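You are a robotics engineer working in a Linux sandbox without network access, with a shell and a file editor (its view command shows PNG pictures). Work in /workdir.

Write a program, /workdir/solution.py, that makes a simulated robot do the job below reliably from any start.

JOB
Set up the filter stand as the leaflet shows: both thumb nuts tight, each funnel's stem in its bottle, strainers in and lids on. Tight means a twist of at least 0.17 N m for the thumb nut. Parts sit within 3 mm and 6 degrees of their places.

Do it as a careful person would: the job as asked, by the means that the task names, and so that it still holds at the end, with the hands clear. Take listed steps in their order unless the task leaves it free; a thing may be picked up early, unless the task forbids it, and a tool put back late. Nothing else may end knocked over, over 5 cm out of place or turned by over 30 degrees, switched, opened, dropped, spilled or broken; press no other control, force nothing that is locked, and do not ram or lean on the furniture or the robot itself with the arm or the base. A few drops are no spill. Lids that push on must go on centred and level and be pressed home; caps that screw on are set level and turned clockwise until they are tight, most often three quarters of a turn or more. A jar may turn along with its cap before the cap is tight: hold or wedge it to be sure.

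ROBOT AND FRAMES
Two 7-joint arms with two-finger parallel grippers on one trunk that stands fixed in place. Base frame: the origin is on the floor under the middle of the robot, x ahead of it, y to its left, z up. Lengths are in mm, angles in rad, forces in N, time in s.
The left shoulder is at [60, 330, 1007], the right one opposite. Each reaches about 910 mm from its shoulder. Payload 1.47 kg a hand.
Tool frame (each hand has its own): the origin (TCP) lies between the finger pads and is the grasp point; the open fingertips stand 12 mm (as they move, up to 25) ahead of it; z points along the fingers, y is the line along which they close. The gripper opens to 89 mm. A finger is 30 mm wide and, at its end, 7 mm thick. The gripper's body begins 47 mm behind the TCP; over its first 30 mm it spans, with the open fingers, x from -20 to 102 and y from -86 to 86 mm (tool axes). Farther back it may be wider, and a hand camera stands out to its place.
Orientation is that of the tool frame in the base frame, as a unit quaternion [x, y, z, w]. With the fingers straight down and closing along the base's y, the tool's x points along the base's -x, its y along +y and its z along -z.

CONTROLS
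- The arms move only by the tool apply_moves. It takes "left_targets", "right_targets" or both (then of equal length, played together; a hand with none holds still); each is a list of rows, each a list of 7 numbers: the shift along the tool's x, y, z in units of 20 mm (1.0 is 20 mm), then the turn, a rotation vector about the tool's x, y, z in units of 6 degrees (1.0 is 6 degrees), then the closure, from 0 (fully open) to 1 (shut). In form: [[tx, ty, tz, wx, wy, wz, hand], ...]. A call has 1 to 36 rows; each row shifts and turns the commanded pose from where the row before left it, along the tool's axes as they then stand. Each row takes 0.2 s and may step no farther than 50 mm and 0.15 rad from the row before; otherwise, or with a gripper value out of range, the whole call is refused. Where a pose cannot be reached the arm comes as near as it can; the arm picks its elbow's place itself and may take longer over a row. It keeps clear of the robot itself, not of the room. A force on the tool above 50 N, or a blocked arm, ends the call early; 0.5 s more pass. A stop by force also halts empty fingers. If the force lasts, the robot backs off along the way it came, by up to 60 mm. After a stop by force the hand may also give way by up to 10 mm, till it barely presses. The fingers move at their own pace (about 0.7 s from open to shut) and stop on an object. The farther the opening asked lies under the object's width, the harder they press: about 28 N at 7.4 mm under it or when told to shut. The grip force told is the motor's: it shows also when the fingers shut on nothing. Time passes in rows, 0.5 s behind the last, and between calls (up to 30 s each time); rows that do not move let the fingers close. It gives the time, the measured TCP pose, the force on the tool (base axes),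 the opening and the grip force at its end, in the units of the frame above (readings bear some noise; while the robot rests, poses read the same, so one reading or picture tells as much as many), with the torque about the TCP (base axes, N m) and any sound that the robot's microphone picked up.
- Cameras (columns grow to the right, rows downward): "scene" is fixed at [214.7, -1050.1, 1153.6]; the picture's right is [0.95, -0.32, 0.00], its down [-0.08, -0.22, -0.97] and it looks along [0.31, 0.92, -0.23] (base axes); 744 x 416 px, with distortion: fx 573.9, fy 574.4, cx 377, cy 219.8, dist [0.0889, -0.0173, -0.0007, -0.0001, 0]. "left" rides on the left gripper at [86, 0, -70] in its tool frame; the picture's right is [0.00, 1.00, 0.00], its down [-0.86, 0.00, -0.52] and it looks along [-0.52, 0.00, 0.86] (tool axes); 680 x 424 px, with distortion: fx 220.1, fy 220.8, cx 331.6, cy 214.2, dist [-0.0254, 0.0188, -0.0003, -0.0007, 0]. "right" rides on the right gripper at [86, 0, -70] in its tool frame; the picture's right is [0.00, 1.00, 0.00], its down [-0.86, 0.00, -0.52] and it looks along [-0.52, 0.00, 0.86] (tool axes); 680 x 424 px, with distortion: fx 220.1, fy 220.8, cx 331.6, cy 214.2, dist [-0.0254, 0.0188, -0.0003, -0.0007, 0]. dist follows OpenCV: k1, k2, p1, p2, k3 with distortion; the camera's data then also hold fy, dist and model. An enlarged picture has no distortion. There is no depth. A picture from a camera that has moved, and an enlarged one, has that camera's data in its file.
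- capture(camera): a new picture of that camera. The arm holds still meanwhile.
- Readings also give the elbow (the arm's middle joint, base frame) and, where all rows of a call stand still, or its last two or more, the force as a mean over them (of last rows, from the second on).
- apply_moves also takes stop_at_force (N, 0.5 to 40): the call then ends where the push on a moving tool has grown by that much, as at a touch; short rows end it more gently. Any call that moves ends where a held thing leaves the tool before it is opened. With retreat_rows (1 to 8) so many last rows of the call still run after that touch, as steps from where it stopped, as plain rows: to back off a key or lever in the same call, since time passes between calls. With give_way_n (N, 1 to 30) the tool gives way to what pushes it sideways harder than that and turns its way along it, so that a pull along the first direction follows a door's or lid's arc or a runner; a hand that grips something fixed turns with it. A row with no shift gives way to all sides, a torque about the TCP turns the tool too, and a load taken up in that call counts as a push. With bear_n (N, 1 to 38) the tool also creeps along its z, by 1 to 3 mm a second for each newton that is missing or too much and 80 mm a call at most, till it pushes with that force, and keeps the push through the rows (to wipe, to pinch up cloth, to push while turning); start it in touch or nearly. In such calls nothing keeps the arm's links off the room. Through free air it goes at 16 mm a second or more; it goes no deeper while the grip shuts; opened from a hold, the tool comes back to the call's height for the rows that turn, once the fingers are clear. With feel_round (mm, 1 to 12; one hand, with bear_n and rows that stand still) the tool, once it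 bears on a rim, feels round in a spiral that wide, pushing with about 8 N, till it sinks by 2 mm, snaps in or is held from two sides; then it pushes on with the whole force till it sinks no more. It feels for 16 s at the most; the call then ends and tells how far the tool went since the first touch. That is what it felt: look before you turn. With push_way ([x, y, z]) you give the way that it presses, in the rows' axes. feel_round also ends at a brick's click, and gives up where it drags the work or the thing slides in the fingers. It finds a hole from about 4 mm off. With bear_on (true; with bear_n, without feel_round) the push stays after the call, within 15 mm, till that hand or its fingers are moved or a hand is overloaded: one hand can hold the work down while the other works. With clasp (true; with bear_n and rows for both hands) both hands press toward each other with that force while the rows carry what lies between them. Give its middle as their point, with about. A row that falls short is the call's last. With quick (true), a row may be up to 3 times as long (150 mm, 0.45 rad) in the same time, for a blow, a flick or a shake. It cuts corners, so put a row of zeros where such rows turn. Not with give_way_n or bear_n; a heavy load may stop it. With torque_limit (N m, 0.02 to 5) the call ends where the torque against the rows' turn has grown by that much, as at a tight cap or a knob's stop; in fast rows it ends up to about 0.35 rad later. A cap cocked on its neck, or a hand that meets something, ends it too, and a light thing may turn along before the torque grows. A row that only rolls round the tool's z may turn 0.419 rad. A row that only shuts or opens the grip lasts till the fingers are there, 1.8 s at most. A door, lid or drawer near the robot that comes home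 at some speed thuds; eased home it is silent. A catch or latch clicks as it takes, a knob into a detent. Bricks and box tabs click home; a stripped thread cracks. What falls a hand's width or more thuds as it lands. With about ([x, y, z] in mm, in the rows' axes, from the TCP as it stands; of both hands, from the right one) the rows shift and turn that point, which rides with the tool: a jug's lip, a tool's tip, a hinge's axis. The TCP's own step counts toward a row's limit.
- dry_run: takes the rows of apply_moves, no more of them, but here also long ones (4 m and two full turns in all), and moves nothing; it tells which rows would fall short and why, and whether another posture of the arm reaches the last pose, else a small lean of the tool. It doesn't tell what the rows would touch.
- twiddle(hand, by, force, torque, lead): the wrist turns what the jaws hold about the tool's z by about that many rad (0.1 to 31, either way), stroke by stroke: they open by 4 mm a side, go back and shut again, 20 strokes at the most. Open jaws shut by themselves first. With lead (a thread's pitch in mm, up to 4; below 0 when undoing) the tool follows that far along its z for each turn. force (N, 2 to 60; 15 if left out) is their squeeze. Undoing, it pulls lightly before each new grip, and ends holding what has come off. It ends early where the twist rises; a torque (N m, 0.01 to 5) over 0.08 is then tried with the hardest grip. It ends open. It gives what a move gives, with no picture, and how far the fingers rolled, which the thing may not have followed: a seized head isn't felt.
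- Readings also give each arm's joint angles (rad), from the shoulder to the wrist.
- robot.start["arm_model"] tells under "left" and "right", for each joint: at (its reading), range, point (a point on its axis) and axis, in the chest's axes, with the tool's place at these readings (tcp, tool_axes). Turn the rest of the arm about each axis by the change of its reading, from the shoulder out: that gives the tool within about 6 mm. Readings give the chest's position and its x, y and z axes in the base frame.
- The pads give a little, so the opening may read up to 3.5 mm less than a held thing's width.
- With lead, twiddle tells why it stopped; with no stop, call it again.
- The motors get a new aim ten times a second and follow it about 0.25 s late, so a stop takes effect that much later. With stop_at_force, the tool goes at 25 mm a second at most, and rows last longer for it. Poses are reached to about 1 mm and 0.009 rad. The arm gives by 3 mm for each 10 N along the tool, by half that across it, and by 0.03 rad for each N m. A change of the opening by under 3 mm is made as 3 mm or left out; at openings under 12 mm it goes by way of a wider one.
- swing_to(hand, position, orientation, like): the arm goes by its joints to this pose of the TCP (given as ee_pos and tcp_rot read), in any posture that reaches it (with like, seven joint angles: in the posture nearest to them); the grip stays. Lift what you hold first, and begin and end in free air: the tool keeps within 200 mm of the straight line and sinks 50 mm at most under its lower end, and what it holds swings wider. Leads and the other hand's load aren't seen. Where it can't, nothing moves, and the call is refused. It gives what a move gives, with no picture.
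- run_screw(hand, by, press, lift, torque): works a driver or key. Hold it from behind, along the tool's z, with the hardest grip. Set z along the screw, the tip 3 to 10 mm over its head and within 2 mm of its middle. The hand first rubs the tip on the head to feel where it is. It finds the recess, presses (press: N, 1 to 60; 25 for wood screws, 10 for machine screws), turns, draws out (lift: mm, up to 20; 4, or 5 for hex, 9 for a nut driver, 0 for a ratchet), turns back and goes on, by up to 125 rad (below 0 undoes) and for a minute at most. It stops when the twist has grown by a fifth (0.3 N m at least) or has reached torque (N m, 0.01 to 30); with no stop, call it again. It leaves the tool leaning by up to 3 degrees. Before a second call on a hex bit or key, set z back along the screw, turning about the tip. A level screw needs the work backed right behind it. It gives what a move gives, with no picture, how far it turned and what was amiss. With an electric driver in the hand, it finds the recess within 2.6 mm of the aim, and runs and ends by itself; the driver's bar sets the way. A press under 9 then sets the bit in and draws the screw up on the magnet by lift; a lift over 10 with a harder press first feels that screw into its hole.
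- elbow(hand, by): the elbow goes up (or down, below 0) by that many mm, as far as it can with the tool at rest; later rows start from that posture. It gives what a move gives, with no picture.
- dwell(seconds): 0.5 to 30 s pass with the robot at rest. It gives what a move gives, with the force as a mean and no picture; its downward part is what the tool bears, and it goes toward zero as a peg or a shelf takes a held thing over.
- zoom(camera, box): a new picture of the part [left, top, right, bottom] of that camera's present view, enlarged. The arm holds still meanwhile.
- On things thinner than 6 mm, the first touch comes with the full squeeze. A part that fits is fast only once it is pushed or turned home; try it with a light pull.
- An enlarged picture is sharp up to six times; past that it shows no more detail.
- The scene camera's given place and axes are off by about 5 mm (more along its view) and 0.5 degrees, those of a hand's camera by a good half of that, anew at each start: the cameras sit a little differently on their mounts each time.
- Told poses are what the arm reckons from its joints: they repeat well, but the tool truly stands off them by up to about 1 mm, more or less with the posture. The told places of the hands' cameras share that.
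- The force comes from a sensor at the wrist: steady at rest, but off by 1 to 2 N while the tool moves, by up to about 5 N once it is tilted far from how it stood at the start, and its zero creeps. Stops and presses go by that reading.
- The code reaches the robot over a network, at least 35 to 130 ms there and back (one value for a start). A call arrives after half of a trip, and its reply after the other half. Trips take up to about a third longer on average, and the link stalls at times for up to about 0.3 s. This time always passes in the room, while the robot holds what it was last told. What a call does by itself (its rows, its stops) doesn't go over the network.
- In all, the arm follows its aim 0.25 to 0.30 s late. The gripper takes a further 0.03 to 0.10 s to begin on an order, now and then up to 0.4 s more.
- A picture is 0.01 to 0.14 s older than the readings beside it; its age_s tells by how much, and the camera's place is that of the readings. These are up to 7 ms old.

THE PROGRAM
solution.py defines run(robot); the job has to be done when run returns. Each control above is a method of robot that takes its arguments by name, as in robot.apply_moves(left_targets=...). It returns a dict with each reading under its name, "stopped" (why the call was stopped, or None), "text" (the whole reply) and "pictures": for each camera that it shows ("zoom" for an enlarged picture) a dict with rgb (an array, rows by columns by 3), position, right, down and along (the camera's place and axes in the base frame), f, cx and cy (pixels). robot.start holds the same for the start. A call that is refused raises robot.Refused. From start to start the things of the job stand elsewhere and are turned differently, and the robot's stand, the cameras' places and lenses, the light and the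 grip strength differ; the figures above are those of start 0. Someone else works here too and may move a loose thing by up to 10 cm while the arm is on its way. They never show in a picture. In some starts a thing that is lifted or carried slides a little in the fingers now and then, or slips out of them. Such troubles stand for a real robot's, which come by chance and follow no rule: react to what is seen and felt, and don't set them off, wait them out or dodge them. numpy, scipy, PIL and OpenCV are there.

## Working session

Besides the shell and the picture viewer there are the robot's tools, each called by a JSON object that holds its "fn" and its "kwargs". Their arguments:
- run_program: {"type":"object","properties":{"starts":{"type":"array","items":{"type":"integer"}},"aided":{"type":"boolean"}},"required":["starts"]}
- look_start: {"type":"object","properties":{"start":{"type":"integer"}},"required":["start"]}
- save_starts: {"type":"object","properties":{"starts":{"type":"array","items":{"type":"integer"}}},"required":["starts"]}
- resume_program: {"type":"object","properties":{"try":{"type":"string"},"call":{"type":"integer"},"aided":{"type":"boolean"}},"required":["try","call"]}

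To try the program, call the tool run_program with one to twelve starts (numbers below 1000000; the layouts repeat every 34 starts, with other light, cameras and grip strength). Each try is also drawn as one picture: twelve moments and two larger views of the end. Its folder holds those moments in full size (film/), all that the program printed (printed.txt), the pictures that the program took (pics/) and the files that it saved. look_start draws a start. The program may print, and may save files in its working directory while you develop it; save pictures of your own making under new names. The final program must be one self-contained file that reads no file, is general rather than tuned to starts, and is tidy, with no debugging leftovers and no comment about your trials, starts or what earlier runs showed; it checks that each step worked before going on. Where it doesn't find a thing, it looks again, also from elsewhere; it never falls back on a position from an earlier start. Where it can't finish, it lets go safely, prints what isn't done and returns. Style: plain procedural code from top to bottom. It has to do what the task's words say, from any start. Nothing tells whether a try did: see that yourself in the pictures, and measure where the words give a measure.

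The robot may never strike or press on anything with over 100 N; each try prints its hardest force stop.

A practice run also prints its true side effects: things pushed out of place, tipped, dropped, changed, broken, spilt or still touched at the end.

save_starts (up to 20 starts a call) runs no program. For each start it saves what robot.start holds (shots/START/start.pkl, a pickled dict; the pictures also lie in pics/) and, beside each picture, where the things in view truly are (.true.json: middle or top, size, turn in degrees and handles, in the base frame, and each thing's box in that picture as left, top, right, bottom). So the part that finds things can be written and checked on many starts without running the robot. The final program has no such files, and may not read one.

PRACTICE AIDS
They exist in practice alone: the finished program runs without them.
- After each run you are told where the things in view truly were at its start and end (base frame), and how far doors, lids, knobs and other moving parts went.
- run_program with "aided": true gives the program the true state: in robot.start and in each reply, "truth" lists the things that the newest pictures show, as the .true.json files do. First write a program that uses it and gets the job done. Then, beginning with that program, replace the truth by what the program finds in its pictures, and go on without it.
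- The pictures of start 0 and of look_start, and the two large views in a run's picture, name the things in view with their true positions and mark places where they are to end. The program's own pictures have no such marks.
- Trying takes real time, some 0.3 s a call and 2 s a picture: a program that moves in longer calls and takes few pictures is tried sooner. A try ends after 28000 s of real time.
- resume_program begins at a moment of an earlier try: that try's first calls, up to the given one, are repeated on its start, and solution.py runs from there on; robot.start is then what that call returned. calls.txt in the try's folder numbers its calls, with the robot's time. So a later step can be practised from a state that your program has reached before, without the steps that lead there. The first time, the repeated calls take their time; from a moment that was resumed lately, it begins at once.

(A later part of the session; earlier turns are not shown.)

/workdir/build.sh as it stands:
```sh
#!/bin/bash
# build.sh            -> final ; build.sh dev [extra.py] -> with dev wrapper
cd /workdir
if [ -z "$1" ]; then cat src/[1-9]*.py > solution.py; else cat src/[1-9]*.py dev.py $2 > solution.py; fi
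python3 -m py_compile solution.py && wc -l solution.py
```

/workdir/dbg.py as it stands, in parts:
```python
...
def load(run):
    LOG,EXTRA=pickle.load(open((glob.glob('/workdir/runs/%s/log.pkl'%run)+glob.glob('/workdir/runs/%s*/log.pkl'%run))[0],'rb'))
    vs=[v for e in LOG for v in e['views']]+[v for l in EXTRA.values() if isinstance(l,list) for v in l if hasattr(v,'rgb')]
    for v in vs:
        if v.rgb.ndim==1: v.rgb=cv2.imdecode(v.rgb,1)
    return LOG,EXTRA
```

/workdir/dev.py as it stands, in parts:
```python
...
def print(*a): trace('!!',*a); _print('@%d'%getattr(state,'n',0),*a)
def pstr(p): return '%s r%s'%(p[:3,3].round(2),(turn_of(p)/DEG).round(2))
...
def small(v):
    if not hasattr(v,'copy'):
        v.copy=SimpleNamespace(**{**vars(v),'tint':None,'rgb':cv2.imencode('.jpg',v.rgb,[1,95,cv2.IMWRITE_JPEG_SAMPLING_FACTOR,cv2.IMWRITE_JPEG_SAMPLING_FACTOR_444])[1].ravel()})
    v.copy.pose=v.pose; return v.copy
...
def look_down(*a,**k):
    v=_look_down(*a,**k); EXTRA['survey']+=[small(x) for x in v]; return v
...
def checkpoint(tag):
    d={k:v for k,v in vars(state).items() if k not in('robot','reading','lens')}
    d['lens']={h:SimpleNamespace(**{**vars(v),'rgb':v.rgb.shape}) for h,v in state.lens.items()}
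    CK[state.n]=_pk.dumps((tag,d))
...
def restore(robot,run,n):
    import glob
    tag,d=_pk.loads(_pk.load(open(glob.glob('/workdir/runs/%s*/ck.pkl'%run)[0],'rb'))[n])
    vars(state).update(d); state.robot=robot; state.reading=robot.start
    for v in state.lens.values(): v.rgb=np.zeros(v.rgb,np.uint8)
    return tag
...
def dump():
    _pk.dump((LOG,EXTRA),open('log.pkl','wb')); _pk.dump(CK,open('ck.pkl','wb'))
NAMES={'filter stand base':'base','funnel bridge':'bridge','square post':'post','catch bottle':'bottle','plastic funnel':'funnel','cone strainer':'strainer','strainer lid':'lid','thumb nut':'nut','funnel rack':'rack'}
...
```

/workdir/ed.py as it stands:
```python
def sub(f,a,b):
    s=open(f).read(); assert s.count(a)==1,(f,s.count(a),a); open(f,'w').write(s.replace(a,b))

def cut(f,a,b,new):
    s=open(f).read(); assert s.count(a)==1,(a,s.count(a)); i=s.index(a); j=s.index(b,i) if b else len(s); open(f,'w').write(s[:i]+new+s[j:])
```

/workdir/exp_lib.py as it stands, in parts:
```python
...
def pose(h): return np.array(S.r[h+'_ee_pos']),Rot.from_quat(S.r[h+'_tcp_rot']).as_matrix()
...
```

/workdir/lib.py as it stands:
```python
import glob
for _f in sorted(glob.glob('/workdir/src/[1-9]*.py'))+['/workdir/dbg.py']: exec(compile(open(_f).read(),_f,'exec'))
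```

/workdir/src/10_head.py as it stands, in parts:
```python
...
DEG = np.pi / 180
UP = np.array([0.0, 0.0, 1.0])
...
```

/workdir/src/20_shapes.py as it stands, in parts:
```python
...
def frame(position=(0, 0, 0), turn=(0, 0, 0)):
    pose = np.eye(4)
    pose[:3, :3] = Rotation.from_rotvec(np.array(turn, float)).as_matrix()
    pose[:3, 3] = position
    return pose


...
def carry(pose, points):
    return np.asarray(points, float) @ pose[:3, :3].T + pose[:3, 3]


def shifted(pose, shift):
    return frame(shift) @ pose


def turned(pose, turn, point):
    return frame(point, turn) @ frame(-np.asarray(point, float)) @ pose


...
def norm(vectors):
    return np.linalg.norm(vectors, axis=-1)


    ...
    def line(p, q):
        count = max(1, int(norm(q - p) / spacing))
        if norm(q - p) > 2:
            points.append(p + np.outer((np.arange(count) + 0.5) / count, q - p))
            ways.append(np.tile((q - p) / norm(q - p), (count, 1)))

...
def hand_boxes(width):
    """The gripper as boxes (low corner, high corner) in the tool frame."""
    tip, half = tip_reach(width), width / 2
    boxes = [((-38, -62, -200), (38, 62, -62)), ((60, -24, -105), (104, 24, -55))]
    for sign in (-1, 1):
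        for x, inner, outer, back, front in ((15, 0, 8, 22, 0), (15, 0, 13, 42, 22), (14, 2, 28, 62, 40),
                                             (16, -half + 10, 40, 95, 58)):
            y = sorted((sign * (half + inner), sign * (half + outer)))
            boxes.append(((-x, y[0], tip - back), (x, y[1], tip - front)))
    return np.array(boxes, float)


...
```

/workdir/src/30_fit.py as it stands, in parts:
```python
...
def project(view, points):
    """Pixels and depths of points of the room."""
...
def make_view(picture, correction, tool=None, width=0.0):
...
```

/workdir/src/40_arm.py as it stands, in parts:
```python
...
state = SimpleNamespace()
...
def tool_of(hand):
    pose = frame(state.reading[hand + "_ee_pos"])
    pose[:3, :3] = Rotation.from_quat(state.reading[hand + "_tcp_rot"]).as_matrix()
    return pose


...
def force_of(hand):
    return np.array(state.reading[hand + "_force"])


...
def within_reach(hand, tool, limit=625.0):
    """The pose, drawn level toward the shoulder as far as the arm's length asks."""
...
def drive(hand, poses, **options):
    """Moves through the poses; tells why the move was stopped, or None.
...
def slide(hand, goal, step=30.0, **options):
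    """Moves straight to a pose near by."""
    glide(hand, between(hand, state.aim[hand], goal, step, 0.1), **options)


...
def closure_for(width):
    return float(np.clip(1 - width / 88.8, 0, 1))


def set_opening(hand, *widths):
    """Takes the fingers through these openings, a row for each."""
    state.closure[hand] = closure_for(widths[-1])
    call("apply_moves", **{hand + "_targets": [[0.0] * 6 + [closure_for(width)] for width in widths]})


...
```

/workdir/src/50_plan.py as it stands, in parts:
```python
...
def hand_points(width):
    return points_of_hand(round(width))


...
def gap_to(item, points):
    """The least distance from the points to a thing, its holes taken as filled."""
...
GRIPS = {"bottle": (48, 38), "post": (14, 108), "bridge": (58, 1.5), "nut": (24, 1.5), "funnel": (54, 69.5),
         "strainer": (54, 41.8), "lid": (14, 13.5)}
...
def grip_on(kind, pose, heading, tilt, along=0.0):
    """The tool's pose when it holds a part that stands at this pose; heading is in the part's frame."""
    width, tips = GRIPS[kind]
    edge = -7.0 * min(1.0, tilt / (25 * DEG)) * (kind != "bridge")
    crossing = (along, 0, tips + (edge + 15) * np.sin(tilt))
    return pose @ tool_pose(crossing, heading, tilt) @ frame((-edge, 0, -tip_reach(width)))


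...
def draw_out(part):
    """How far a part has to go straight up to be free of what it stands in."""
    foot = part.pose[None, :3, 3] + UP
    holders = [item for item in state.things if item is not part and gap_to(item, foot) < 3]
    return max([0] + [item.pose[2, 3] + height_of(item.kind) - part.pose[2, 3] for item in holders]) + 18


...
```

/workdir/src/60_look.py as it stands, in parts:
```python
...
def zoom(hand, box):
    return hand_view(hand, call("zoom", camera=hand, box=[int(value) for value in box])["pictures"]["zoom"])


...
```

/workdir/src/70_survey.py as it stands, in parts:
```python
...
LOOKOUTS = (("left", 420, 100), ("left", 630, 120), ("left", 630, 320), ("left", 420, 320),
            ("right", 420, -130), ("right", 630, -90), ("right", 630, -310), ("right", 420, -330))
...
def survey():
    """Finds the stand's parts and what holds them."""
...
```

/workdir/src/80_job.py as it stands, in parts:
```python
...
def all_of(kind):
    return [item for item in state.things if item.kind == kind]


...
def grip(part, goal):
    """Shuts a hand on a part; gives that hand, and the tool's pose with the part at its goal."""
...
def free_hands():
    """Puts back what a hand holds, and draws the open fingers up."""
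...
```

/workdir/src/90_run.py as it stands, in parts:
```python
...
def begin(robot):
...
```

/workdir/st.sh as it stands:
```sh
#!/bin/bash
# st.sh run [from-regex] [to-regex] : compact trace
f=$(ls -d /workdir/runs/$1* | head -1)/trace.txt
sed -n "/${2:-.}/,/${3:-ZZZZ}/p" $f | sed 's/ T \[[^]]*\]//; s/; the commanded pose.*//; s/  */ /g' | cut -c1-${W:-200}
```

{"fn": "run_program", "kwargs": {"starts": [17,18,19,20,21,22], "aided": true}}

```text
start 17: the program ran to its end; ended at 489 s after 331 calls; force stops 0; side effects: none; picture: runs/019_start17/film.png
truly, at the start (base frame, mm): filter stand base middle [669.0, 3.0, 752.0], turned 106.0 degrees; funnel bridge middle [427.0, 30.0, 756.0], turned -95.0 degrees; square post middle [686.0, -178.0, 831.0], turned -101.0 degrees; catch bottle middle [520.0, -77.0, 786.0], turned -145.0 degrees; plastic funnel middle [693.0, 409.0, 781.0], turned 66.0 degrees; cone strainer middle [560.0, 258.0, 803.0], turned -92.0 degrees; strainer lid middle [391.0, 226.0, 754.0], turned -87.0 degrees; square post middle [675.0, -237.0, 831.0], turned -101.0 degrees; catch bottle middle [521.0, -339.0, 786.0], turned 180.0 degrees; plastic funnel middle [529.0, 416.0, 781.0], turned -61.0 degrees; cone strainer middle [536.0, 55.0, 765.0], turned -63.0 degrees; strainer lid middle [467.0, 234.0, 754.0], turned 172.0 degrees; thumb nut middle [640.0, -169.0, 772.0], turned -101.0 degrees; thumb nut middle [628.0, -228.0, 772.0], turned -101.0 degrees; bridge rest middle [450.0, 50.0, 745.0], turned -90.0 degrees; funnel rack middle [598.0, 217.0, 779.0], turned -92.0 degrees
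truly, at the end (base frame, mm): filter stand base middle [669.0, 3.0, 752.0], turned 106.0 degrees; funnel bridge middle [670.0, 3.0, 899.0], turned -75.0 degrees; square post middle [693.0, -82.0, 831.0], turned -164.0 degrees; catch bottle middle [680.0, -31.0, 804.0], turned -114.0 degrees; plastic funnel middle [680.0, -30.0, 878.0], turned 6.0 degrees; cone strainer middle [660.0, 37.0, 904.0], turned -106.0 degrees; strainer lid middle [661.0, 37.0, 938.0], turned -42.0 degrees; square post middle [646.0, 88.0, 831.0], turned -74.0 degrees; catch bottle middle [660.0, 38.0, 804.0], turned -90.0 degrees; plastic funnel middle [660.0, 38.0, 878.0], turned -135.0 degrees; cone strainer middle [681.0, -30.0, 904.0], turned -77.0 degrees; strainer lid middle [681.0, -29.0, 938.0], turned -173.0 degrees; thumb nut middle [693.0, -82.0, 919.0], turned -53.0 degrees; thumb nut middle [646.0, 88.0, 919.0], turned -9.0 degrees; tube connector middle [420.0, -413.0, 746.0], turned 180.0 degrees; tube connector middle [457.0, -391.0, 746.0], turned 180.0 degrees
@323 The filter stand is set up.

start 18: the program ran to its end; ended at 556 s after 370 calls; force stops 0; side effects: none; picture: runs/019_start18/film.png
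truly, at the start (base frame, mm): filter stand base middle [630.0, 87.0, 752.0], turned -168.0 degrees; funnel bridge middle [423.0, 31.0, 755.0], turned -65.0 degrees; square post middle [659.0, -162.0, 831.0], turned -121.0 degrees; catch bottle middle [479.0, -299.0, 786.0], turned 131.0 degrees; plastic funnel middle [776.0, 334.0, 781.0], turned -25.0 degrees; cone strainer middle [367.0, 291.0, 765.0], turned 87.0 degrees; strainer lid middle [450.0, 216.0, 754.0], turned -180.0 degrees; square post middle [628.0, -213.0, 831.0], turned -121.0 degrees; catch bottle middle [742.0, -291.0, 786.0], turned 90.0 degrees; plastic funnel middle [650.0, 210.0, 791.0], turned -90.0 degrees; cone strainer middle [657.0, 394.0, 765.0], turned -3.0 degrees; strainer lid middle [479.0, 346.0, 754.0], turned 115.0 degrees; thumb nut middle [619.0, -137.0, 772.0], turned -121.0 degrees; thumb nut middle [588.0, -189.0, 772.0], turned -121.0 degrees; funnel rack middle [610.0, 250.0, 779.0], turned -90.0 degrees; post block middle [625.0, -176.0, 756.0], turned -121.0 degrees
truly, at the end (base frame, mm): filter stand base middle [630.0, 87.0, 752.0], turned -168.0 degrees; funnel bridge middle [630.0, 87.0, 899.0], turned 12.0 degrees; square post middle [716.0, 105.0, 831.0], turned -78.0 degrees; catch bottle middle [595.0, 80.0, 804.0], turned -173.0 degrees; plastic funnel middle [596.0, 78.0, 878.0], turned -10.0 degrees; cone strainer middle [597.0, 77.0, 904.0], turned 85.0 degrees; strainer lid middle [668.0, 95.0, 938.0], turned 148.0 degrees; square post middle [544.0, 69.0, 831.0], turned -78.0 degrees; catch bottle middle [665.0, 95.0, 804.0], turned 162.0 degrees; plastic funnel middle [665.0, 95.0, 878.0], turned -64.0 degrees; cone strainer middle [667.0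, 95.0, 904.0], turned 58.0 degrees; strainer lid middle [598.0, 77.0, 938.0], turned 71.0 degrees; thumb nut middle [716.0, 105.0, 919.0], turned -63.0 degrees; thumb nut middle [544.0, 69.0, 919.0], turned -65.0 degrees; tube connector middle [420.0, -463.0, 746.0], turned 180.0 degrees; tube connector middle [457.0, -441.0, 746.0], turned 180.0 degrees
@51 With a bottle: the bottle is out of the fingers.
@62 found bottle [ 739.55 -287.84  740.  ] r[0. 0. 0.]
@362 The filter stand is set up.

start 19: the program ran to its end; ended at 92 s after 77 calls; force stops 0; side effects: none; picture: runs/019_start19/film.png
truly, at the start (base frame, mm): filter stand base middle [618.0, -95.0, 752.0], turned 161.0 degrees; funnel bridge middle [421.0, -52.0, 756.0], turned -101.0 degrees; square post middle [688.0, -229.0, 831.0], turned -56.0 degrees; catch bottle middle [403.0, -232.0, 786.0], turned 134.0 degrees; plastic funnel middle [510.0, 382.0, 781.0], turned 17.0 degrees; cone strainer middle [428.0, 114.0, 765.0], turned -111.0 degrees; strainer lid middle [465.0, 241.0, 754.0], turned -83.0 degrees; square post middle [721.0, -279.0, 831.0], turned -56.0 degrees; catch bottle middle [525.0, -329.0, 786.0], turned -36.0 degrees; plastic funnel middle [802.0, 292.0, 781.0], turned -71.0 degrees; cone strainer middle [539.0, 44.0, 765.0], turned 5.0 degrees; strainer lid middle [729.0, 63.0, 754.0], turned -108.0 degrees; thumb nut middle [649.0, -256.0, 772.0], turned -56.0 degrees; thumb nut middle [682.0, -306.0, 772.0], turned -56.0 degrees; funnel rack middle [610.0, 200.0, 779.0], turned -90.0 degrees; bridge rest middle [421.0, -52.0, 745.0], turned -101.0 degrees
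truly, at the end (base frame, mm): filter stand base middle [618.0, -95.0, 752.0], turned 161.0 degrees; funnel bridge middle [421.0, -52.0, 756.0], turned -101.0 degrees; square post middle [688.0, -229.0, 831.0], turned -56.0 degrees; catch bottle middle [403.0, -232.0, 786.0], turned 134.0 degrees; plastic funnel middle [510.0, 382.0, 781.0], turned 17.0 degrees; cone strainer middle [428.0, 114.0, 765.0], turned -111.0 degrees; strainer lid middle [465.0, 241.0, 754.0], turned -83.0 degrees; square post middle [721.0, -279.0, 831.0], turned -56.0 degrees; catch bottle middle [624.0, -339.0, 786.0], turned -38.0 degrees; plastic funnel middle [802.0, 292.0, 781.0], turned -71.0 degrees; cone strainer middle [539.0, 44.0, 765.0], turned 5.0 degrees; strainer lid middle [729.0, 63.0, 754.0], turned -108.0 degrees; thumb nut middle [649.0, -256.0, 772.0], turned -56.0 degrees; thumb nut middle [682.0, -306.0, 772.0], turned -56.0 degrees; tube connector middle [457.0, -491.0, 746.0], turned 180.0 degrees; tube connector middle [420.0, -513.0, 746.0], turned 180.0 degrees
@77 toppled bottle [ 524.42 -329.25  740.  ] r[0. 0. 0.] [('tube connector', [531.0, -497.0, 746.0], 180.0, 90)]

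start 20: the program ran to its end; ended at 550 s after 402 calls; force stops 0; side effects: none; picture: runs/019_start20/film.png
truly, at the start (base frame, mm): filter stand base middle [608.0, 107.0, 752.0], turned -93.0 degrees; funnel bridge middle [428.0, 98.0, 756.0], turned 87.0 degrees; square post middle [718.0, -102.0, 831.0], turned -111.0 degrees; catch bottle middle [519.0, -151.0, 786.0], turned 166.0 degrees; plastic funnel middle [757.0, 426.0, 781.0], turned -118.0 degrees; cone strainer middle [414.0, 462.0, 765.0], turned -101.0 degrees; strainer lid middle [471.0, 378.0, 754.0], turned -120.0 degrees; square post middle [696.0, -159.0, 831.0], turned -111.0 degrees; catch bottle middle [648.0, -277.0, 786.0], turned 12.0 degrees; plastic funnel middle [721.0, 146.0, 781.0], turned -41.0 degrees; cone strainer middle [577.0, 325.0, 803.0], turned -86.0 degrees; strainer lid middle [479.0, 267.0, 754.0], turned -9.0 degrees; thumb nut middle [674.0, -86.0, 772.0], turned -111.0 degrees; thumb nut middle [652.0, -142.0, 772.0], turned -111.0 degrees; funnel rack middle [614.0, 368.0, 779.0], turned -86.0 degrees; bridge rest middle [446.0, 92.0, 745.0], turned -90.0 degrees
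truly, at the end (base frame, mm): filter stand base middle [608.0, 107.0, 752.0], turned -93.0 degrees; funnel bridge middle [609.0, 107.0, 899.0], turned 87.0 degrees; square post middle [613.0, 196.0, 831.0], turned 177.0 degrees; catch bottle middle [611.0, 143.0, 804.0], turned -167.0 degrees; plastic funnel middle [608.0, 72.0, 878.0], turned 149.0 degrees; cone strainer middle [608.0, 72.0, 904.0], turned -180.0 degrees; strainer lid middle [608.0, 72.0, 938.0], turned 177.0 degrees; square post middle [604.0, 19.0, 831.0], turned -3.0 degrees; catch bottle middle [607.0, 72.0, 804.0], turned 54.0 degrees; plastic funnel middle [611.0, 144.0, 878.0], turned -135.0 degrees; cone strainer middle [610.0, 145.0, 904.0], turned -130.0 degrees; strainer lid middle [611.0, 145.0, 938.0], turned 92.0 degrees; thumb nut middle [613.0, 196.0, 919.0], turned -46.0 degrees; thumb nut middle [604.0, 19.0, 919.0], turned -42.0 degrees; tube connector middle [420.0, -363.0, 746.0], turned 180.0 degrees; amber feed bottle middle [625.0, -435.0, 795.0], turned -90.0 degrees
@362 With a lid: the lid is out of the fingers.
@377 found lid [468.83 379.61 740.  ] r[0. 0. 0.]
@401 The filter stand is set up.

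start 21: the program ran to its end; ended at 501 s after 341 calls; force stops 0; side effects: none; picture: runs/019_start21/film.png
truly, at the start (base frame, mm): filter stand base middle [666.0, -60.0, 752.0], turned -38.0 degrees; funnel bridge middle [494.0, -5.0, 756.0], turned -84.0 degrees; square post middle [714.0, -251.0, 831.0], turned -103.0 degrees; catch bottle middle [514.0, -250.0, 786.0], turned -88.0 degrees; plastic funnel middle [730.0, 317.0, 791.0], turned -80.0 degrees; cone strainer middle [637.0, 427.0, 765.0], turned -74.0 degrees; strainer lid middle [496.0, 250.0, 754.0], turned 101.0 degrees; square post middle [700.0, -309.0, 831.0], turned -103.0 degrees; catch bottle middle [498.0, -169.0, 786.0], turned -104.0 degrees; plastic funnel middle [473.0, 406.0, 781.0], turned -163.0 degrees; cone strainer middle [607.0, 94.0, 765.0], turned -98.0 degrees; strainer lid middle [707.0, 100.0, 754.0], turned 147.0 degrees; thumb nut middle [668.0, -240.0, 772.0], turned -103.0 degrees; thumb nut middle [654.0, -299.0, 772.0], turned -103.0 degrees; bridge rest middle [494.0, -5.0, 745.0], turned -84.0 degrees; funnel rack middle [697.0, 271.0, 779.0], turned -80.0 degrees
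truly, at the end (base frame, mm): filter stand base middle [666.0, -60.0, 752.0], turned -38.0 degrees; funnel bridge middle [665.0, -60.0, 899.0], turned -39.0 degrees; square post middle [735.0, -115.0, 831.0], turned -128.0 degrees; catch bottle middle [639.0, -38.0, 804.0], turned -126.0 degrees; plastic funnel middle [695.0, -82.0, 878.0], turned -104.0 degrees; cone strainer middle [639.0, -37.0, 904.0], turned -113.0 degrees; strainer lid middle [640.0, -36.0, 938.0], turned 78.0 degrees; square post middle [597.0, -5.0, 831.0], turned -129.0 degrees; catch bottle middle [696.0, -82.0, 804.0], turned -173.0 degrees; plastic funnel middle [638.0, -37.0, 878.0], turned 143.0 degrees; cone strainer middle [695.0, -81.0, 904.0], turned -62.0 degrees; strainer lid middle [695.0, -82.0, 938.0], turned -175.0 degrees; thumb nut middle [735.0, -115.0, 919.0], turned -58.0 degrees; thumb nut middle [597.0, -5.0, 919.0], turned -43.0 degrees; tube connector middle [470.0, -463.0, 746.0], turned 180.0 degrees; tube connector middle [507.0, -441.0, 746.0], turned 180.0 degrees
@340 The filter stand is set up.

start 22: the program ran to its end; ended at 525 s after 383 calls; force stops 0; side effects: none; picture: runs/019_start22/film.png
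truly, at the start (base frame, mm): filter stand base middle [648.0, -103.0, 752.0], turned 0.0 degrees; funnel bridge middle [425.0, -6.0, 756.0], turned -95.0 degrees; square post middle [644.0, -239.0, 831.0], turned -118.0 degrees; catch bottle middle [585.0, 83.0, 786.0], turned 164.0 degrees; plastic funnel middle [425.0, 269.0, 781.0], turned 98.0 degrees; cone strainer middle [822.0, 293.0, 765.0], turned -80.0 degrees; strainer lid middle [494.0, 450.0, 754.0], turned 126.0 degrees; square post middle [616.0, -292.0, 831.0], turned -118.0 degrees; catch bottle middle [442.0, -182.0, 786.0], turned -21.0 degrees; plastic funnel middle [718.0, 37.0, 781.0], turned 74.0 degrees; cone strainer middle [542.0, 192.0, 803.0], turned -91.0 degrees; strainer lid middle [407.0, 148.0, 754.0], turned -174.0 degrees; thumb nut middle [603.0, -217.0, 772.0], turned -118.0 degrees; thumb nut middle [575.0, -270.0, 772.0], turned -118.0 degrees; post block middle [611.0, -255.0, 756.0], turned -118.0 degrees; bridge rest middle [425.0, -6.0, 745.0], turned -95.0 degrees
truly, at the end (base frame, mm): filter stand base middle [648.0, -103.0, 752.0], turned 0.0 degrees; funnel bridge middle [648.0, -103.0, 899.0], turned -180.0 degrees; square post middle [736.0, -103.0, 831.0], turned -180.0 degrees; catch bottle middle [685.0, -103.0, 804.0], turned 120.0 degrees; plastic funnel middle [614.0, -103.0, 878.0], turned 68.0 degrees; cone strainer middle [614.0, -104.0, 904.0], turned -125.0 degrees; strainer lid middle [615.0, -105.0, 938.0], turned 82.0 degrees; square post middle [560.0, -104.0, 831.0], turned -90.0 degrees; catch bottle middle [613.0, -103.0, 804.0], turned -81.0 degrees; plastic funnel middle [686.0, -104.0, 878.0], turned 74.0 degrees; cone strainer middle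 [686.0, -103.0, 904.0], turned -120.0 degrees; strainer lid middle [686.0, -103.0, 938.0], turned 141.0 degrees; thumb nut middle [736.0, -103.0, 919.0], turned -87.0 degrees; thumb nut middle [560.0, -104.0, 919.0], turned -51.0 degrees; tube connector middle [420.0, -463.0, 746.0], turned 180.0 degrees; tube connector middle [457.0, -441.0, 746.0], turned 180.0 degrees
@375 The filter stand is set up.
```

```bash
cd /workdir && cat > t21.py <<'E'
from lib import *
import sys
CK=pickle.load(open('runs/018_start15/ck.pkl','rb'))
tag,d=pickle.loads(CK[180]); vars(state).update(d)
for t in state.things: print(t.kind,t.placed,pstr(t.pose))
f=[t for t in state.things if t.kind=='funnel' and abs(t.pose[0,3]-723)<9][0]
for tilt in (16,8):
  tool=grip_on('funnel',f.pose,0,tilt*DEG); P=carry(tool,hand_points(70))
  print(pstr(tool),[(t.kind,round(gap_to(t,P),1)) for t in state.things if gap_to(t,P)<40])
E
python3 t21.py; grep '#184' runs/018_start15/trace.txt; for s in 17 18 20 21 22; do echo $s $(grep -c ' insert ' runs/019_start$s/trace.txt) $(grep -c 'depth' runs/019_start$s/trace.txt) $(grep -c 'swivel' runs/019_start$s/trace.txt); done; W=200 ./st.sh 019_start18 '#4[7-9] ' '#53 '; W=200 ./st.sh 019_start20 '#359 ' '#364 '
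```

```text
base False [613.38 -94.06 740.  ] r[ 0.    0.   84.85]
rack False [660.04 200.87 740.  ] r[ 0.    0.   90.09]
bridge True [613.49 -93.42 892.5 ] r[ 0.    0.   84.71]
lid False [526.89 219.41 740.  ] r[0. 0. 0.]
lid False [435.11 131.47 740.  ] r[0. 0. 0.]
bottle True [ 610.76 -129.35  758.  ] r[ 0.    0.   24.71]
bottle True [617.45 -58.24 758.  ] r[  0.     0.   -50.11]
strainer False [619.93 160.85 778.  ] r[0. 0. 0.]
strainer False [615.97 340.2  740.  ] r[0. 0. 0.]
funnel False [724.5  -16.07 740.  ] r[0. 0. 0.]
funnel False [697.99 342.3  740.  ] r[0. 0. 0.]
nut True [620.98  -6.14 913.36] r[  0.08  -0.05 -44.83]
nut True [ 605.85 -181.21  912.63] r[  0.04  -0.09 -29.9 ]
block False [ 728.58 -306.6   740.  ] r[  -0.     -0.   -101.93]
post True [621.2   -6.15 746.  ] r[ 0.    0.   -4.97]
post True [ 605.   -181.81  746.  ] r[ -0.    -0.   -95.18]
[722.75 -16.07 834.75] r[178.25   0.    25.05] [('bridge', np.float64(11.4)), ('funnel', np.float64(8.2)), ('nut', np.float64(23.4)), ('post', np.float64(34.6))]
[723.66 -16.07 833.34] r[179.56   0.    12.56] [('bridge', np.float64(22.4)), ('funnel', np.float64(8.0)), ('nut', np.float64(38.8))]
   #184 254s grip r 5 [722.8, -16.2, 840.7] F [-0.1, -0.3, 0.8] T [0.02, 0.02, 0.0] w 70.0 0.0 Ey -170 J [ 0.7  0.9 -0.4  1.2  0.3  0.9  0.3] ["stopped in row 5 (right hand): the force on the tool changed by as much as was asked; the commanded pose now lies on the row's line, as far along as the tool got"]
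17 19 13 38
18 20 13 42
20 15 13 68
21 21 13 41
22 24 13 37
 #47 68s grip r 13 [738.7, -288.4, 804.7] F [-0.1, -0.4, 0.0] w 64.0 0.0 Ey -326 J [-0. 0.8 0.2 1.5 -0.4 0.7 0.9] 
 fit26 @48 seen_loose bottle [ 740.68 -289.68 740. ] r[0. 0. 0.] d [0.6 0.1 0. ] s 0.44 n 522
 #49 70s set_opening r 4 [739.4, -289.0, 805.0] F [-0.2, -0.6, 0.2] w 48.1 23.3 Ey -327 J [-0. 0.8 0.2 1.5 -0.4 0.7 0.9] 
 #50 71s mount r 3 [738.9, -289.0, 822.8] F [-0.3, -0.2, -1.2] w 48.1 23.7 Ey -328 J [-0. 0.7 0.2 1.5 -0.4 0.7 0.9] 
 #51 73s travel r 21 [724.8, -213.6, 925.8] F [-0.4, 0.4, -0.2] w 38.9 0.1 Ey -315 J [-0. 0.6 0.3 1.5 -0.4 0.9 0.7] ['heard: thud', 'stopped in row 7 (right hand): the held thing left the tool
!! With a bottle: the bottle is out of the fingers.
 #52 74s set_opening r 2 [725.2, -213.9, 925.7] F [-0.3, -0.4, -0.5] w 44.7 0.1 Ey -316 J [-0. 0.6 0.3 1.5 -0.4 0.9 0.7] 
 #53 76s free_hands r 7 [724.4, -212.4, 985.2] F [-0.1, -0.4, -0.2] w 44.7 0.2 Ey -314 J [ 0. 0.5 0.3 1.3 -0.3 1.1 0.7] 
```

```bash
cd /workdir && cat > x2.py <<'E'

def run(robot):
    restore(robot,'018_start15',180)
    state.aim['right']=tool_of('right'); state.closure['right']=closure_for(70)
    sc=make_view(robot.capture(camera='scene')['pictures']['scene'],np.eye(4))
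    uv,_=project(sc,tool_of('right')[None,:3,3]+(-30,0,60)); u,v=uv[0]
    z=make_view(robot.zoom(camera='scene',box=[int(u-110),int(v-62),int(u+110),int(v+62)])['pictures']['zoom'],np.eye(4))
    EXTRA['z']=[small(z)]; EXTRA['tool']=tool_of('right')
    for i in range(8):
        drive('right',[shifted(state.aim['right'],-UP)]*2); _print(tool_of('right')[:3,3],force_of('right'),state.reading['right_torque'])
        if norm(force_of('right'))>8: break
    dump()
E
./build.sh dev x2.py; sed -n 180,188p runs/018_start15/calls.txt | cut -c1-150
```

```text
1432 solution.py
180 246.8 s apply_moves
181 250.8 s apply_moves
182 250.9 s zoom
183 252.2 s apply_moves
184 254.2 s apply_moves
185 255.4 s apply_moves
186 257.4 s apply_moves
187 259.2 s apply_moves
188 259.3 s zoom
```

{"fn": "resume_program", "kwargs": {"try": "018_start15", "call": 184}}

```text
start 15: the program ran to its end; ended at 262 s after 9 calls; force stops 0; side effects: funnel bridge is still touched; picture: runs/020_start15/film.png
truly, at the start (base frame, mm): filter stand base middle [614.0, -93.0, 752.0], turned 85.0 degrees; funnel bridge middle [486.0, -27.0, 756.0], turned -102.0 degrees; square post middle [756.0, -282.0, 831.0], turned -102.0 degrees; catch bottle middle [483.0, -295.0, 786.0], turned 18.0 degrees; plastic funnel middle [698.0, 341.0, 781.0], turned 100.0 degrees; cone strainer middle [616.0, 339.0, 765.0], turned -90.0 degrees; strainer lid middle [527.0, 219.0, 754.0], turned -98.0 degrees; square post middle [744.0, -341.0, 831.0], turned -102.0 degrees; catch bottle middle [493.0, -182.0, 786.0], turned 8.0 degrees; plastic funnel middle [724.0, -17.0, 781.0], turned 25.0 degrees; cone strainer middle [620.0, 160.0, 803.0], turned -90.0 degrees; strainer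 lid middle [435.0, 131.0, 754.0], turned -94.0 degrees; thumb nut middle [710.0, -272.0, 772.0], turned -102.0 degrees; thumb nut middle [698.0, -331.0, 772.0], turned -102.0 degrees; bridge rest middle [486.0, -27.0, 745.0], turned -102.0 degrees; tube connector middle [507.0, -491.0, 746.0], turned 180.0 degrees
truly, at the end (base frame, mm): filter stand base middle [614.0, -93.0, 752.0], turned 85.0 degrees; funnel bridge middle [617.0, -93.0, 899.0], turned -95.0 degrees; square post middle [623.0, -6.0, 831.0], turned -5.0 degrees; catch bottle middle [612.0, -128.0, 804.0], turned 42.0 degrees; plastic funnel middle [698.0, 341.0, 781.0], turned 100.0 degrees; cone strainer middle [616.0, 339.0, 765.0], turned -90.0 degrees; strainer lid middle [527.0, 219.0, 754.0], turned -98.0 degrees; square post middle [608.0, -181.0, 831.0], turned -95.0 degrees; catch bottle middle [618.0, -57.0, 804.0], turned -43.0 degrees; plastic funnel middle [724.0, -17.0, 781.0], turned 25.0 degrees; cone strainer middle [620.0, 160.0, 803.0], turned -90.0 degrees; strainer lid middle [435.0, 131.0, 754.0], turned -94.0 degrees; thumb nut middle [625.0, -6.0, 919.0], turned -45.0 degrees; thumb nut middle [609.0, -181.0, 919.0], turned -30.0 degrees; filter stand leaflet middle [926.0, 9.0, 873.0], turned -86.0 degrees; funnel rack middle [660.0, 200.0, 779.0], turned -90.0 degrees
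[722.4 -15.9 840.4] [ 0.1 -0.1  2. ] [0.01, 0.14, 0.01]
[722.5 -15.8 840.1] [ 0.2 -0.1  3.4] [0.01, 0.25, 0.02]
[722.7 -15.7 839.8] [0.4 0.  4.6] [-0.01, 0.35, 0.02]
[722.8 -15.6 839.6] [ 0.7 -0.2  5.7] [-0.01, 0.47, 0.03]
[722.9 -15.6 839.5] [ 0.6 -0.1  5.7] [-0.01, 0.45, 0.03]
[723.1 -15.4 839.3] [ 0.7 -0.2  6.9] [0.01, 0.55, 0.04]
[723.5 -15.6 839. ] [ 1.  -0.1  8.1] [0.0, 0.66, 0.04]
```

```bash
cd /workdir && cat > t22.py <<'E'
from lib import *
LOG,EX=load('020_start15'); v=EX['z'][0]; T=EX['tool']
im=cv2.resize(v.rgb[...,::-1].copy(),None,fx=2,fy=2,interpolation=cv2.INTER_CUBIC)
for lo,hi in hand_boxes(70):
    C=np.array(list(itertools.product(*zip(lo,hi)))); uv,_=project(v,carry(T,C)); uv=(uv*2).astype(int)
    for i,j in itertools.combinations(range(8),2):
        if bin(i^j).count('1')==1: cv2.line(im,tuple(uv[i].tolist()),tuple(uv[j].tolist()),(0,255,0),1)
cv2.imwrite('v/a.png',im)
E
python3 t22.py
```

```text
(no output)
```

View /workdir/v/a.png

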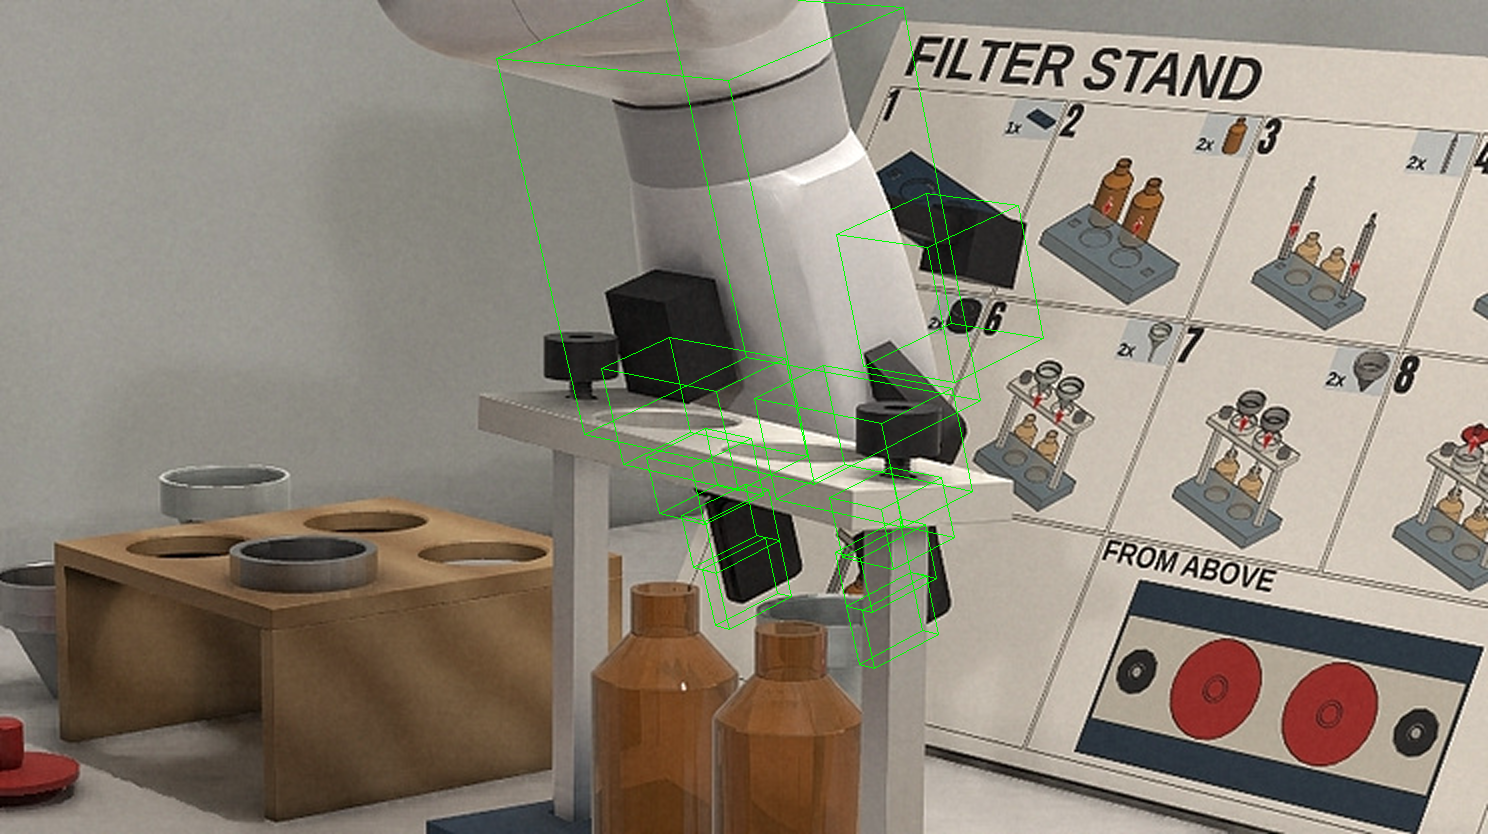

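```bash
cd /workdir
python3 - <<'E'
from ed import *
sub('src/20_shapes.py',"boxes = [((-38, -62, -200), (38, 62, -62)), ((60, -24, -105), (104, 24, -55))]","boxes = [((-38, -62, -200), (38, 62, -62)), ((60, -24, -105), (104, 24, -55)), ((-56, -22, -132), (-38, 22, -77))]")
E
cat > x3.py <<'E'

# dataset: drop parts on purpose, then take the lookouts
def run(robot):
    import random
    try:
        begin(robot); survey()
        seed=int(abs(state.things[0].pose[0,3]*7+state.things[0].pose[1,3])); R=random.Random(seed)
        forced=MODE if MODE is not None else seed%2
        EXTRA['before']=[SimpleNamespace(kind=o.kind,pose=o.pose) for o in state.things]
        for kind in ('bottle','bridge','nut','post','funnel','strainer','lid'):
            parts=all_of(kind); R.shuffle(parts)
            for part in parts[:1 if forced or kind in('bottle','lid') else 2]:
                if forced and kind=='bridge': continue
                try:
                    hand,_=grip(part,part.pose)
                    up=draw_out(part)+R.uniform(0,50) if not forced else draw_out(part)+R.uniform(20,40)
                    goal=shifted(state.aim[hand],up*UP); slide(hand,within_reach(hand,goal,633),15)
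                    if forced:
                        g=goal@frame(turn=(0,R.uniform(25,40)*DEG,0))
                        g=turned(g,R.uniform(-50,50)*DEG*UP,g[:3,3])
                        g=shifted(g,(R.uniform(-30,30),R.uniform(-30,30),25 if kind in('lid','nut') else 0))
                        slide(hand,within_reach(hand,g,633),15)
                    state.held[hand]=None; part.dropped=True
                    set_opening(hand,*[GRIPS[kind][0]+20]*3)
                    slide(hand,within_reach(hand,shifted(state.aim[hand],70*UP),633),25)
                except Trouble as t:
                    print('gen',kind,t); state.held[state.busy]=None; free_hands()
        T={}
        global call
        c0=call
        def call(control,**k):
            r=c0(control,**k)
            for t in r.get('truth',[]): T[(t['name'],tuple(t['centre']))]=t
            return r
        EXTRA['lost']=[small(v) for l in LOOKOUTS for v in look_down(*l)]
        EXTRA['truth']=list(T.values()); EXTRA['dropped']=[SimpleNamespace(kind=o.kind,pose=o.pose,dropped=hasattr(o,'dropped')) for o in state.things]
        checkpoint(('lost',)); _print('ck',state.n,'forced',forced)
        _print([(NAMES[t['name']],[int(c) for c in t['centre']],t['tilt']) for t in T.values() if t['name'] in NAMES and t['tilt']>1])
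    finally: dump()
MODE=None
E
sed -i 's/^MODE=None/MODE=0/' x3.py; ./build.sh dev x3.py; python3 - <<'E'
import pickle
d=pickle.load(open('/workdir/shots/0/start.pkl','rb'))
import numpy as np
np.set_printoptions(suppress=True,precision=3,linewidth=200)
for h in('left','right'):
    m=d['arm_model'][h]; print(h); print(np.c_[m['at'],m['point'],m['axis'],m['range']]); print(m['tcp'])
E
```

```text
1460 solution.py
left
[[  0.684  60.    330.      0.      0.      0.     -1.     -3.054   3.054]
 [ -0.186  60.    330.      0.      0.632   0.775   0.     -2.025   2.059]
 [ -0.449  18.1   364.2   288.      0.143  -0.117  -0.983  -3.054   3.054]
 [  2.147  68.5   352.4   296.7     0.239   0.968  -0.08   -0.052   3.159]
 [ -0.088 402.3   264.6   231.8    -0.883   0.251   0.396  -3.054   3.054]
 [  1.164 402.3   264.6   231.8     0.273   0.962   0.     -1.658   3.107]
 [ -2.866 475.3   243.9   134.8     0.001  -0.      1.     -3.054   3.054]]
[475.2, 244.0, -15.0]
right
[[  -0.664   60.    -330.       0.       0.       0.       1.      -3.054    3.054]
 [  -0.268   60.    -330.       0.       0.616    0.788    0.      -2.025    2.059]
 [  -0.086   -1.1   -282.2    282.6     -0.208    0.163    0.964   -3.054    3.054]
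 [   2.089   35.9   -316.8    296.4      0.679    0.734    0.023   -0.052    3.159]
 [  -0.023  293.8   -555.     286.4      0.715   -0.653   -0.248   -3.054    3.054]
 [   1.319  293.8   -555.     286.4      0.674    0.738    0.      -1.658    3.107]
 [   2.401  349.9   -606.2    189.5      0.001   -0.      -1.      -3.054    3.054]]
[350.0, -606.3, 39.7]
```

{"fn": "run_program", "kwargs": {"starts": [24,25,26,27], "aided": true}}

```text
start 24: the program ran to its end; ended at 414 s after 326 calls; force stops 0; side effects: none; picture: runs/021_start24/film.png
truly, at the start (base frame, mm): filter stand base middle [665.0, 46.0, 752.0], turned 6.0 degrees; funnel bridge middle [475.0, 123.0, 755.0], turned -73.0 degrees; square post middle [775.0, -138.0, 831.0], turned -100.0 degrees; catch bottle middle [524.0, -105.0, 786.0], turned -92.0 degrees; plastic funnel middle [547.0, 538.0, 781.0], turned 159.0 degrees; cone strainer middle [809.0, 380.0, 765.0], turned 74.0 degrees; strainer lid middle [465.0, 313.0, 754.0], turned 121.0 degrees; square post middle [765.0, -197.0, 831.0], turned -100.0 degrees; catch bottle middle [554.0, -237.0, 786.0], turned -38.0 degrees; plastic funnel middle [709.0, 501.0, 781.0], turned -125.0 degrees; cone strainer middle [623.0, 188.0, 765.0], turned -175.0 degrees; strainer lid middle [744.0, 222.0, 754.0], turned -167.0 degrees; thumb nut middle [729.0, -130.0, 772.0], turned -100.0 degrees; thumb nut middle [719.0, -189.0, 772.0], turned -100.0 degrees; dosing pump middle [668.0, -600.0, 778.0], turned -90.0 degrees; violet feed bottle middle [675.0, -765.0, 795.0], turned -90.0 degrees
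truly, at the end (base frame, mm): filter stand base middle [665.0, 46.0, 752.0], turned 6.0 degrees; funnel bridge middle [478.0, 130.0, 755.0], turned -69.0 degrees; square post middle [775.0, -137.0, 831.0], turned -101.0 degrees; catch bottle middle [518.0, -101.0, 786.0], turned -92.0 degrees; plastic funnel middle [551.0, 549.0, 757.0], turned 161.0 degrees; cone strainer middle [728.0, 362.0, 765.0], turned 157.0 degrees; strainer lid middle [465.0, 313.0, 754.0], turned 121.0 degrees; square post middle [765.0, -196.0, 831.0], turned -99.0 degrees; catch bottle middle [554.0, -237.0, 786.0], turned -38.0 degrees; cone strainer middle [624.0, 188.0, 765.0], turned -179.0 degrees; strainer lid middle [740.0, 224.0, 754.0], turned -165.0 degrees; thumb nut middle [728.0, -130.0, 772.0], turned -92.0 degrees; thumb nut middle [718.0, -188.0, 772.0], turned -104.0 degrees; tube connector middle [470.0, -363.0, 746.0], turned 180.0 degrees; tube connector middle [507.0, -341.0, 746.0], turned 180.0 degrees; tube connector middle [544.0, -359.0, 746.0], turned 180.0 degrees
@262 gen strainer the strainer is not where it was seen
ck 326 forced 0
[('bridge', [478, 130, 755], 8), ('funnel', [551, 549, 757], 71), ('strainer', [728, 362, 765], 180), ('funnel', [705, 511, 756], 70)]

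start 25: the program ran to its end; ended at 319 s after 234 calls; force stops 0; side effects: none; picture: runs/021_start25/film.png
truly, at the start (base frame, mm): filter stand base middle [647.0, -42.0, 752.0], turned -94.0 degrees; funnel bridge middle [494.0, -68.0, 756.0], turned -101.0 degrees; square post middle [722.0, -227.0, 831.0], turned -110.0 degrees; catch bottle middle [495.0, -371.0, 786.0], turned -37.0 degrees; plastic funnel middle [651.0, 224.0, 791.0], turned -87.0 degrees; cone strainer middle [783.0, 125.0, 765.0], turned -15.0 degrees; strainer lid middle [476.0, 240.0, 754.0], turned -100.0 degrees; square post middle [702.0, -283.0, 831.0], turned -110.0 degrees; catch bottle middle [782.0, -105.0, 786.0], turned 139.0 degrees; plastic funnel middle [760.0, 43.0, 781.0], turned -16.0 degrees; cone strainer middle [463.0, 123.0, 765.0], turned -142.0 degrees; strainer lid middle [468.0, 347.0, 754.0], turned -134.0 degrees; thumb nut middle [678.0, -211.0, 772.0], turned -110.0 degrees; thumb nut middle [657.0, -267.0, 772.0], turned -110.0 degrees; tube connector middle [507.0, -491.0, 746.0], turned 180.0 degrees; tube connector middle [470.0, -513.0, 746.0], turned 180.0 degrees
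truly, at the end (base frame, mm): filter stand base middle [647.0, -42.0, 752.0], turned -94.0 degrees; funnel bridge middle [492.0, -67.0, 756.0], turned -103.0 degrees; square post middle [722.0, -227.0, 831.0], turned -114.0 degrees; catch bottle middle [495.0, -371.0, 786.0], turned -37.0 degrees; plastic funnel middle [651.0, 223.0, 791.0], turned -92.0 degrees; cone strainer middle [786.0, 127.0, 765.0], turned -15.0 degrees; strainer lid middle [476.0, 240.0, 754.0], turned -100.0 degrees; square post middle [701.0, -283.0, 831.0], turned -108.0 degrees; catch bottle middle [782.0, -103.0, 786.0], turned 136.0 degrees; plastic funnel middle [751.0, 36.0, 756.0], turned -18.0 degrees; cone strainer middle [464.0, 124.0, 765.0], turned -146.0 degrees; strainer lid middle [467.0, 348.0, 754.0], turned -135.0 degrees; thumb nut middle [678.0, -210.0, 772.0], turned -104.0 degrees; thumb nut middle [657.0, -266.0, 772.0], turned -144.0 degrees; tube connector middle [507.0, -491.0, 746.0], turned 180.0 degrees; tube connector middle [470.0, -513.0, 746.0], turned 180.0 degrees
ck 234 forced 0
[('funnel', [751, 36, 756], 70)]

start 26: the program ran to its end; ended at 296 s after 229 calls; force stops 0; side effects: none; picture: runs/021_start26/film.png
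truly, at the start (base frame, mm): filter stand base middle [581.0, 2.0, 752.0], turned -92.0 degrees; funnel bridge middle [413.0, -2.0, 756.0], turned -94.0 degrees; square post middle [665.0, -212.0, 831.0], turned -105.0 degrees; catch bottle middle [467.0, -222.0, 786.0], turned -49.0 degrees; plastic funnel middle [598.0, 426.0, 781.0], turned -10.0 degrees; cone strainer middle [532.0, 317.0, 765.0], turned -176.0 degrees; strainer lid middle [413.0, 244.0, 754.0], turned 167.0 degrees; square post middle [649.0, -270.0, 831.0], turned -105.0 degrees; catch bottle middle [741.0, -91.0, 786.0], turned 120.0 degrees; plastic funnel middle [715.0, 171.0, 791.0], turned -92.0 degrees; cone strainer middle [723.0, 41.0, 765.0], turned -96.0 degrees; strainer lid middle [738.0, 388.0, 754.0], turned -78.0 degrees; thumb nut middle [619.0, -200.0, 772.0], turned -105.0 degrees; thumb nut middle [604.0, -258.0, 772.0], turned -105.0 degrees; funnel rack middle [676.0, 212.0, 779.0], turned -92.0 degrees; bridge rest middle [413.0, -2.0, 745.0], turned -94.0 degrees
truly, at the end (base frame, mm): filter stand base middle [581.0, 2.0, 752.0], turned -92.0 degrees; funnel bridge middle [412.0, -1.0, 756.0], turned -94.0 degrees; square post middle [663.0, -213.0, 831.0], turned -109.0 degrees; catch bottle middle [467.0, -222.0, 786.0], turned -49.0 degrees; plastic funnel middle [598.0, 427.0, 781.0], turned -12.0 degrees; cone strainer middle [565.0, 335.0, 755.0], turned 91.0 degrees; strainer lid middle [413.0, 246.0, 754.0], turned 169.0 degrees; square post middle [647.0, -270.0, 831.0], turned -106.0 degrees; catch bottle middle [741.0, -100.0, 786.0], turned 121.0 degrees; plastic funnel middle [715.0, 172.0, 791.0], turned -85.0 degrees; cone strainer middle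 [724.0, 42.0, 765.0], turned -99.0 degrees; strainer lid middle [738.0, 388.0, 754.0], turned -78.0 degrees; thumb nut middle [619.0, -199.0, 772.0], turned -104.0 degrees; thumb nut middle [603.0, -257.0, 772.0], turned -112.0 degrees; tube connector middle [457.0, -391.0, 746.0], turned 180.0 degrees; tube connector middle [420.0, -413.0, 746.0], turned 180.0 degrees
ck 229 forced 0
[('strainer', [565, 335, 755], 58)]

start 27: the program ran to its end; ended at 284 s after 215 calls; force stops 0; side effects: none; picture: runs/021_start27/film.png
truly, at the start (base frame, mm): filter stand base middle [621.0, -96.0, 752.0], turned 2.0 degrees; funnel bridge middle [612.0, 17.0, 746.0], turned 0.0 degrees; square post middle [725.0, -230.0, 831.0], turned -98.0 degrees; catch bottle middle [423.0, -166.0, 786.0], turned 78.0 degrees; plastic funnel middle [576.0, 410.0, 781.0], turned 111.0 degrees; cone strainer middle [669.0, 363.0, 765.0], turned 88.0 degrees; strainer lid middle [403.0, 144.0, 754.0], turned -126.0 degrees; square post middle [716.0, -290.0, 831.0], turned -98.0 degrees; catch bottle middle [576.0, -249.0, 786.0], turned 143.0 degrees; plastic funnel middle [404.0, 234.0, 781.0], turned -90.0 degrees; cone strainer middle [532.0, 168.0, 803.0], turned -87.0 degrees; strainer lid middle [399.0, 411.0, 754.0], turned 178.0 degrees; thumb nut middle [678.0, -223.0, 772.0], turned -98.0 degrees; thumb nut middle [669.0, -283.0, 772.0], turned -98.0 degrees; funnel rack middle [570.0, 210.0, 779.0], turned -87.0 degrees; bridge rest middle [450.0, 0.0, 745.0], turned -90.0 degrees
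truly, at the end (base frame, mm): filter stand base middle [621.0, -96.0, 752.0], turned 2.0 degrees; funnel bridge middle [613.0, 18.0, 746.0], turned -1.0 degrees; square post middle [725.0, -230.0, 831.0], turned -95.0 degrees; catch bottle middle [423.0, -166.0, 786.0], turned 78.0 degrees; plastic funnel middle [576.0, 411.0, 781.0], turned 113.0 degrees; cone strainer middle [669.0, 362.0, 765.0], turned 86.0 degrees; strainer lid middle [385.0, 147.0, 754.0], turned -131.0 degrees; square post middle [718.0, -280.0, 831.0], turned -98.0 degrees; catch bottle middle [494.0, -229.0, 786.0], turned 148.0 degrees; plastic funnel middle [404.0, 234.0, 781.0], turned -90.0 degrees; cone strainer middle [532.0, 169.0, 803.0], turned -99.0 degrees; strainer lid middle [399.0, 411.0, 754.0], turned 178.0 degrees; thumb nut middle [678.0, -223.0, 772.0], turned -100.0 degrees; thumb nut middle [669.0, -282.0, 772.0], turned -97.0 degrees; tube connector middle [457.0, -441.0, 746.0], turned 180.0 degrees; tube connector middle [420.0, -463.0, 746.0], turned 180.0 degrees
ck 215 forced 0
[('post', [718, -280, 831], 8)]
```

```bash
cd /workdir && sed -i 's/^MODE=0/MODE=1/' x3.py; sed -i "s/for part in parts\[:1 if forced or kind in('bottle','lid') else 2\]:/for part in parts[:2 if kind in('funnel','strainer') else 1]:/" x3.py; ./build.sh dev x3.py
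```

```text
1460 solution.py
```

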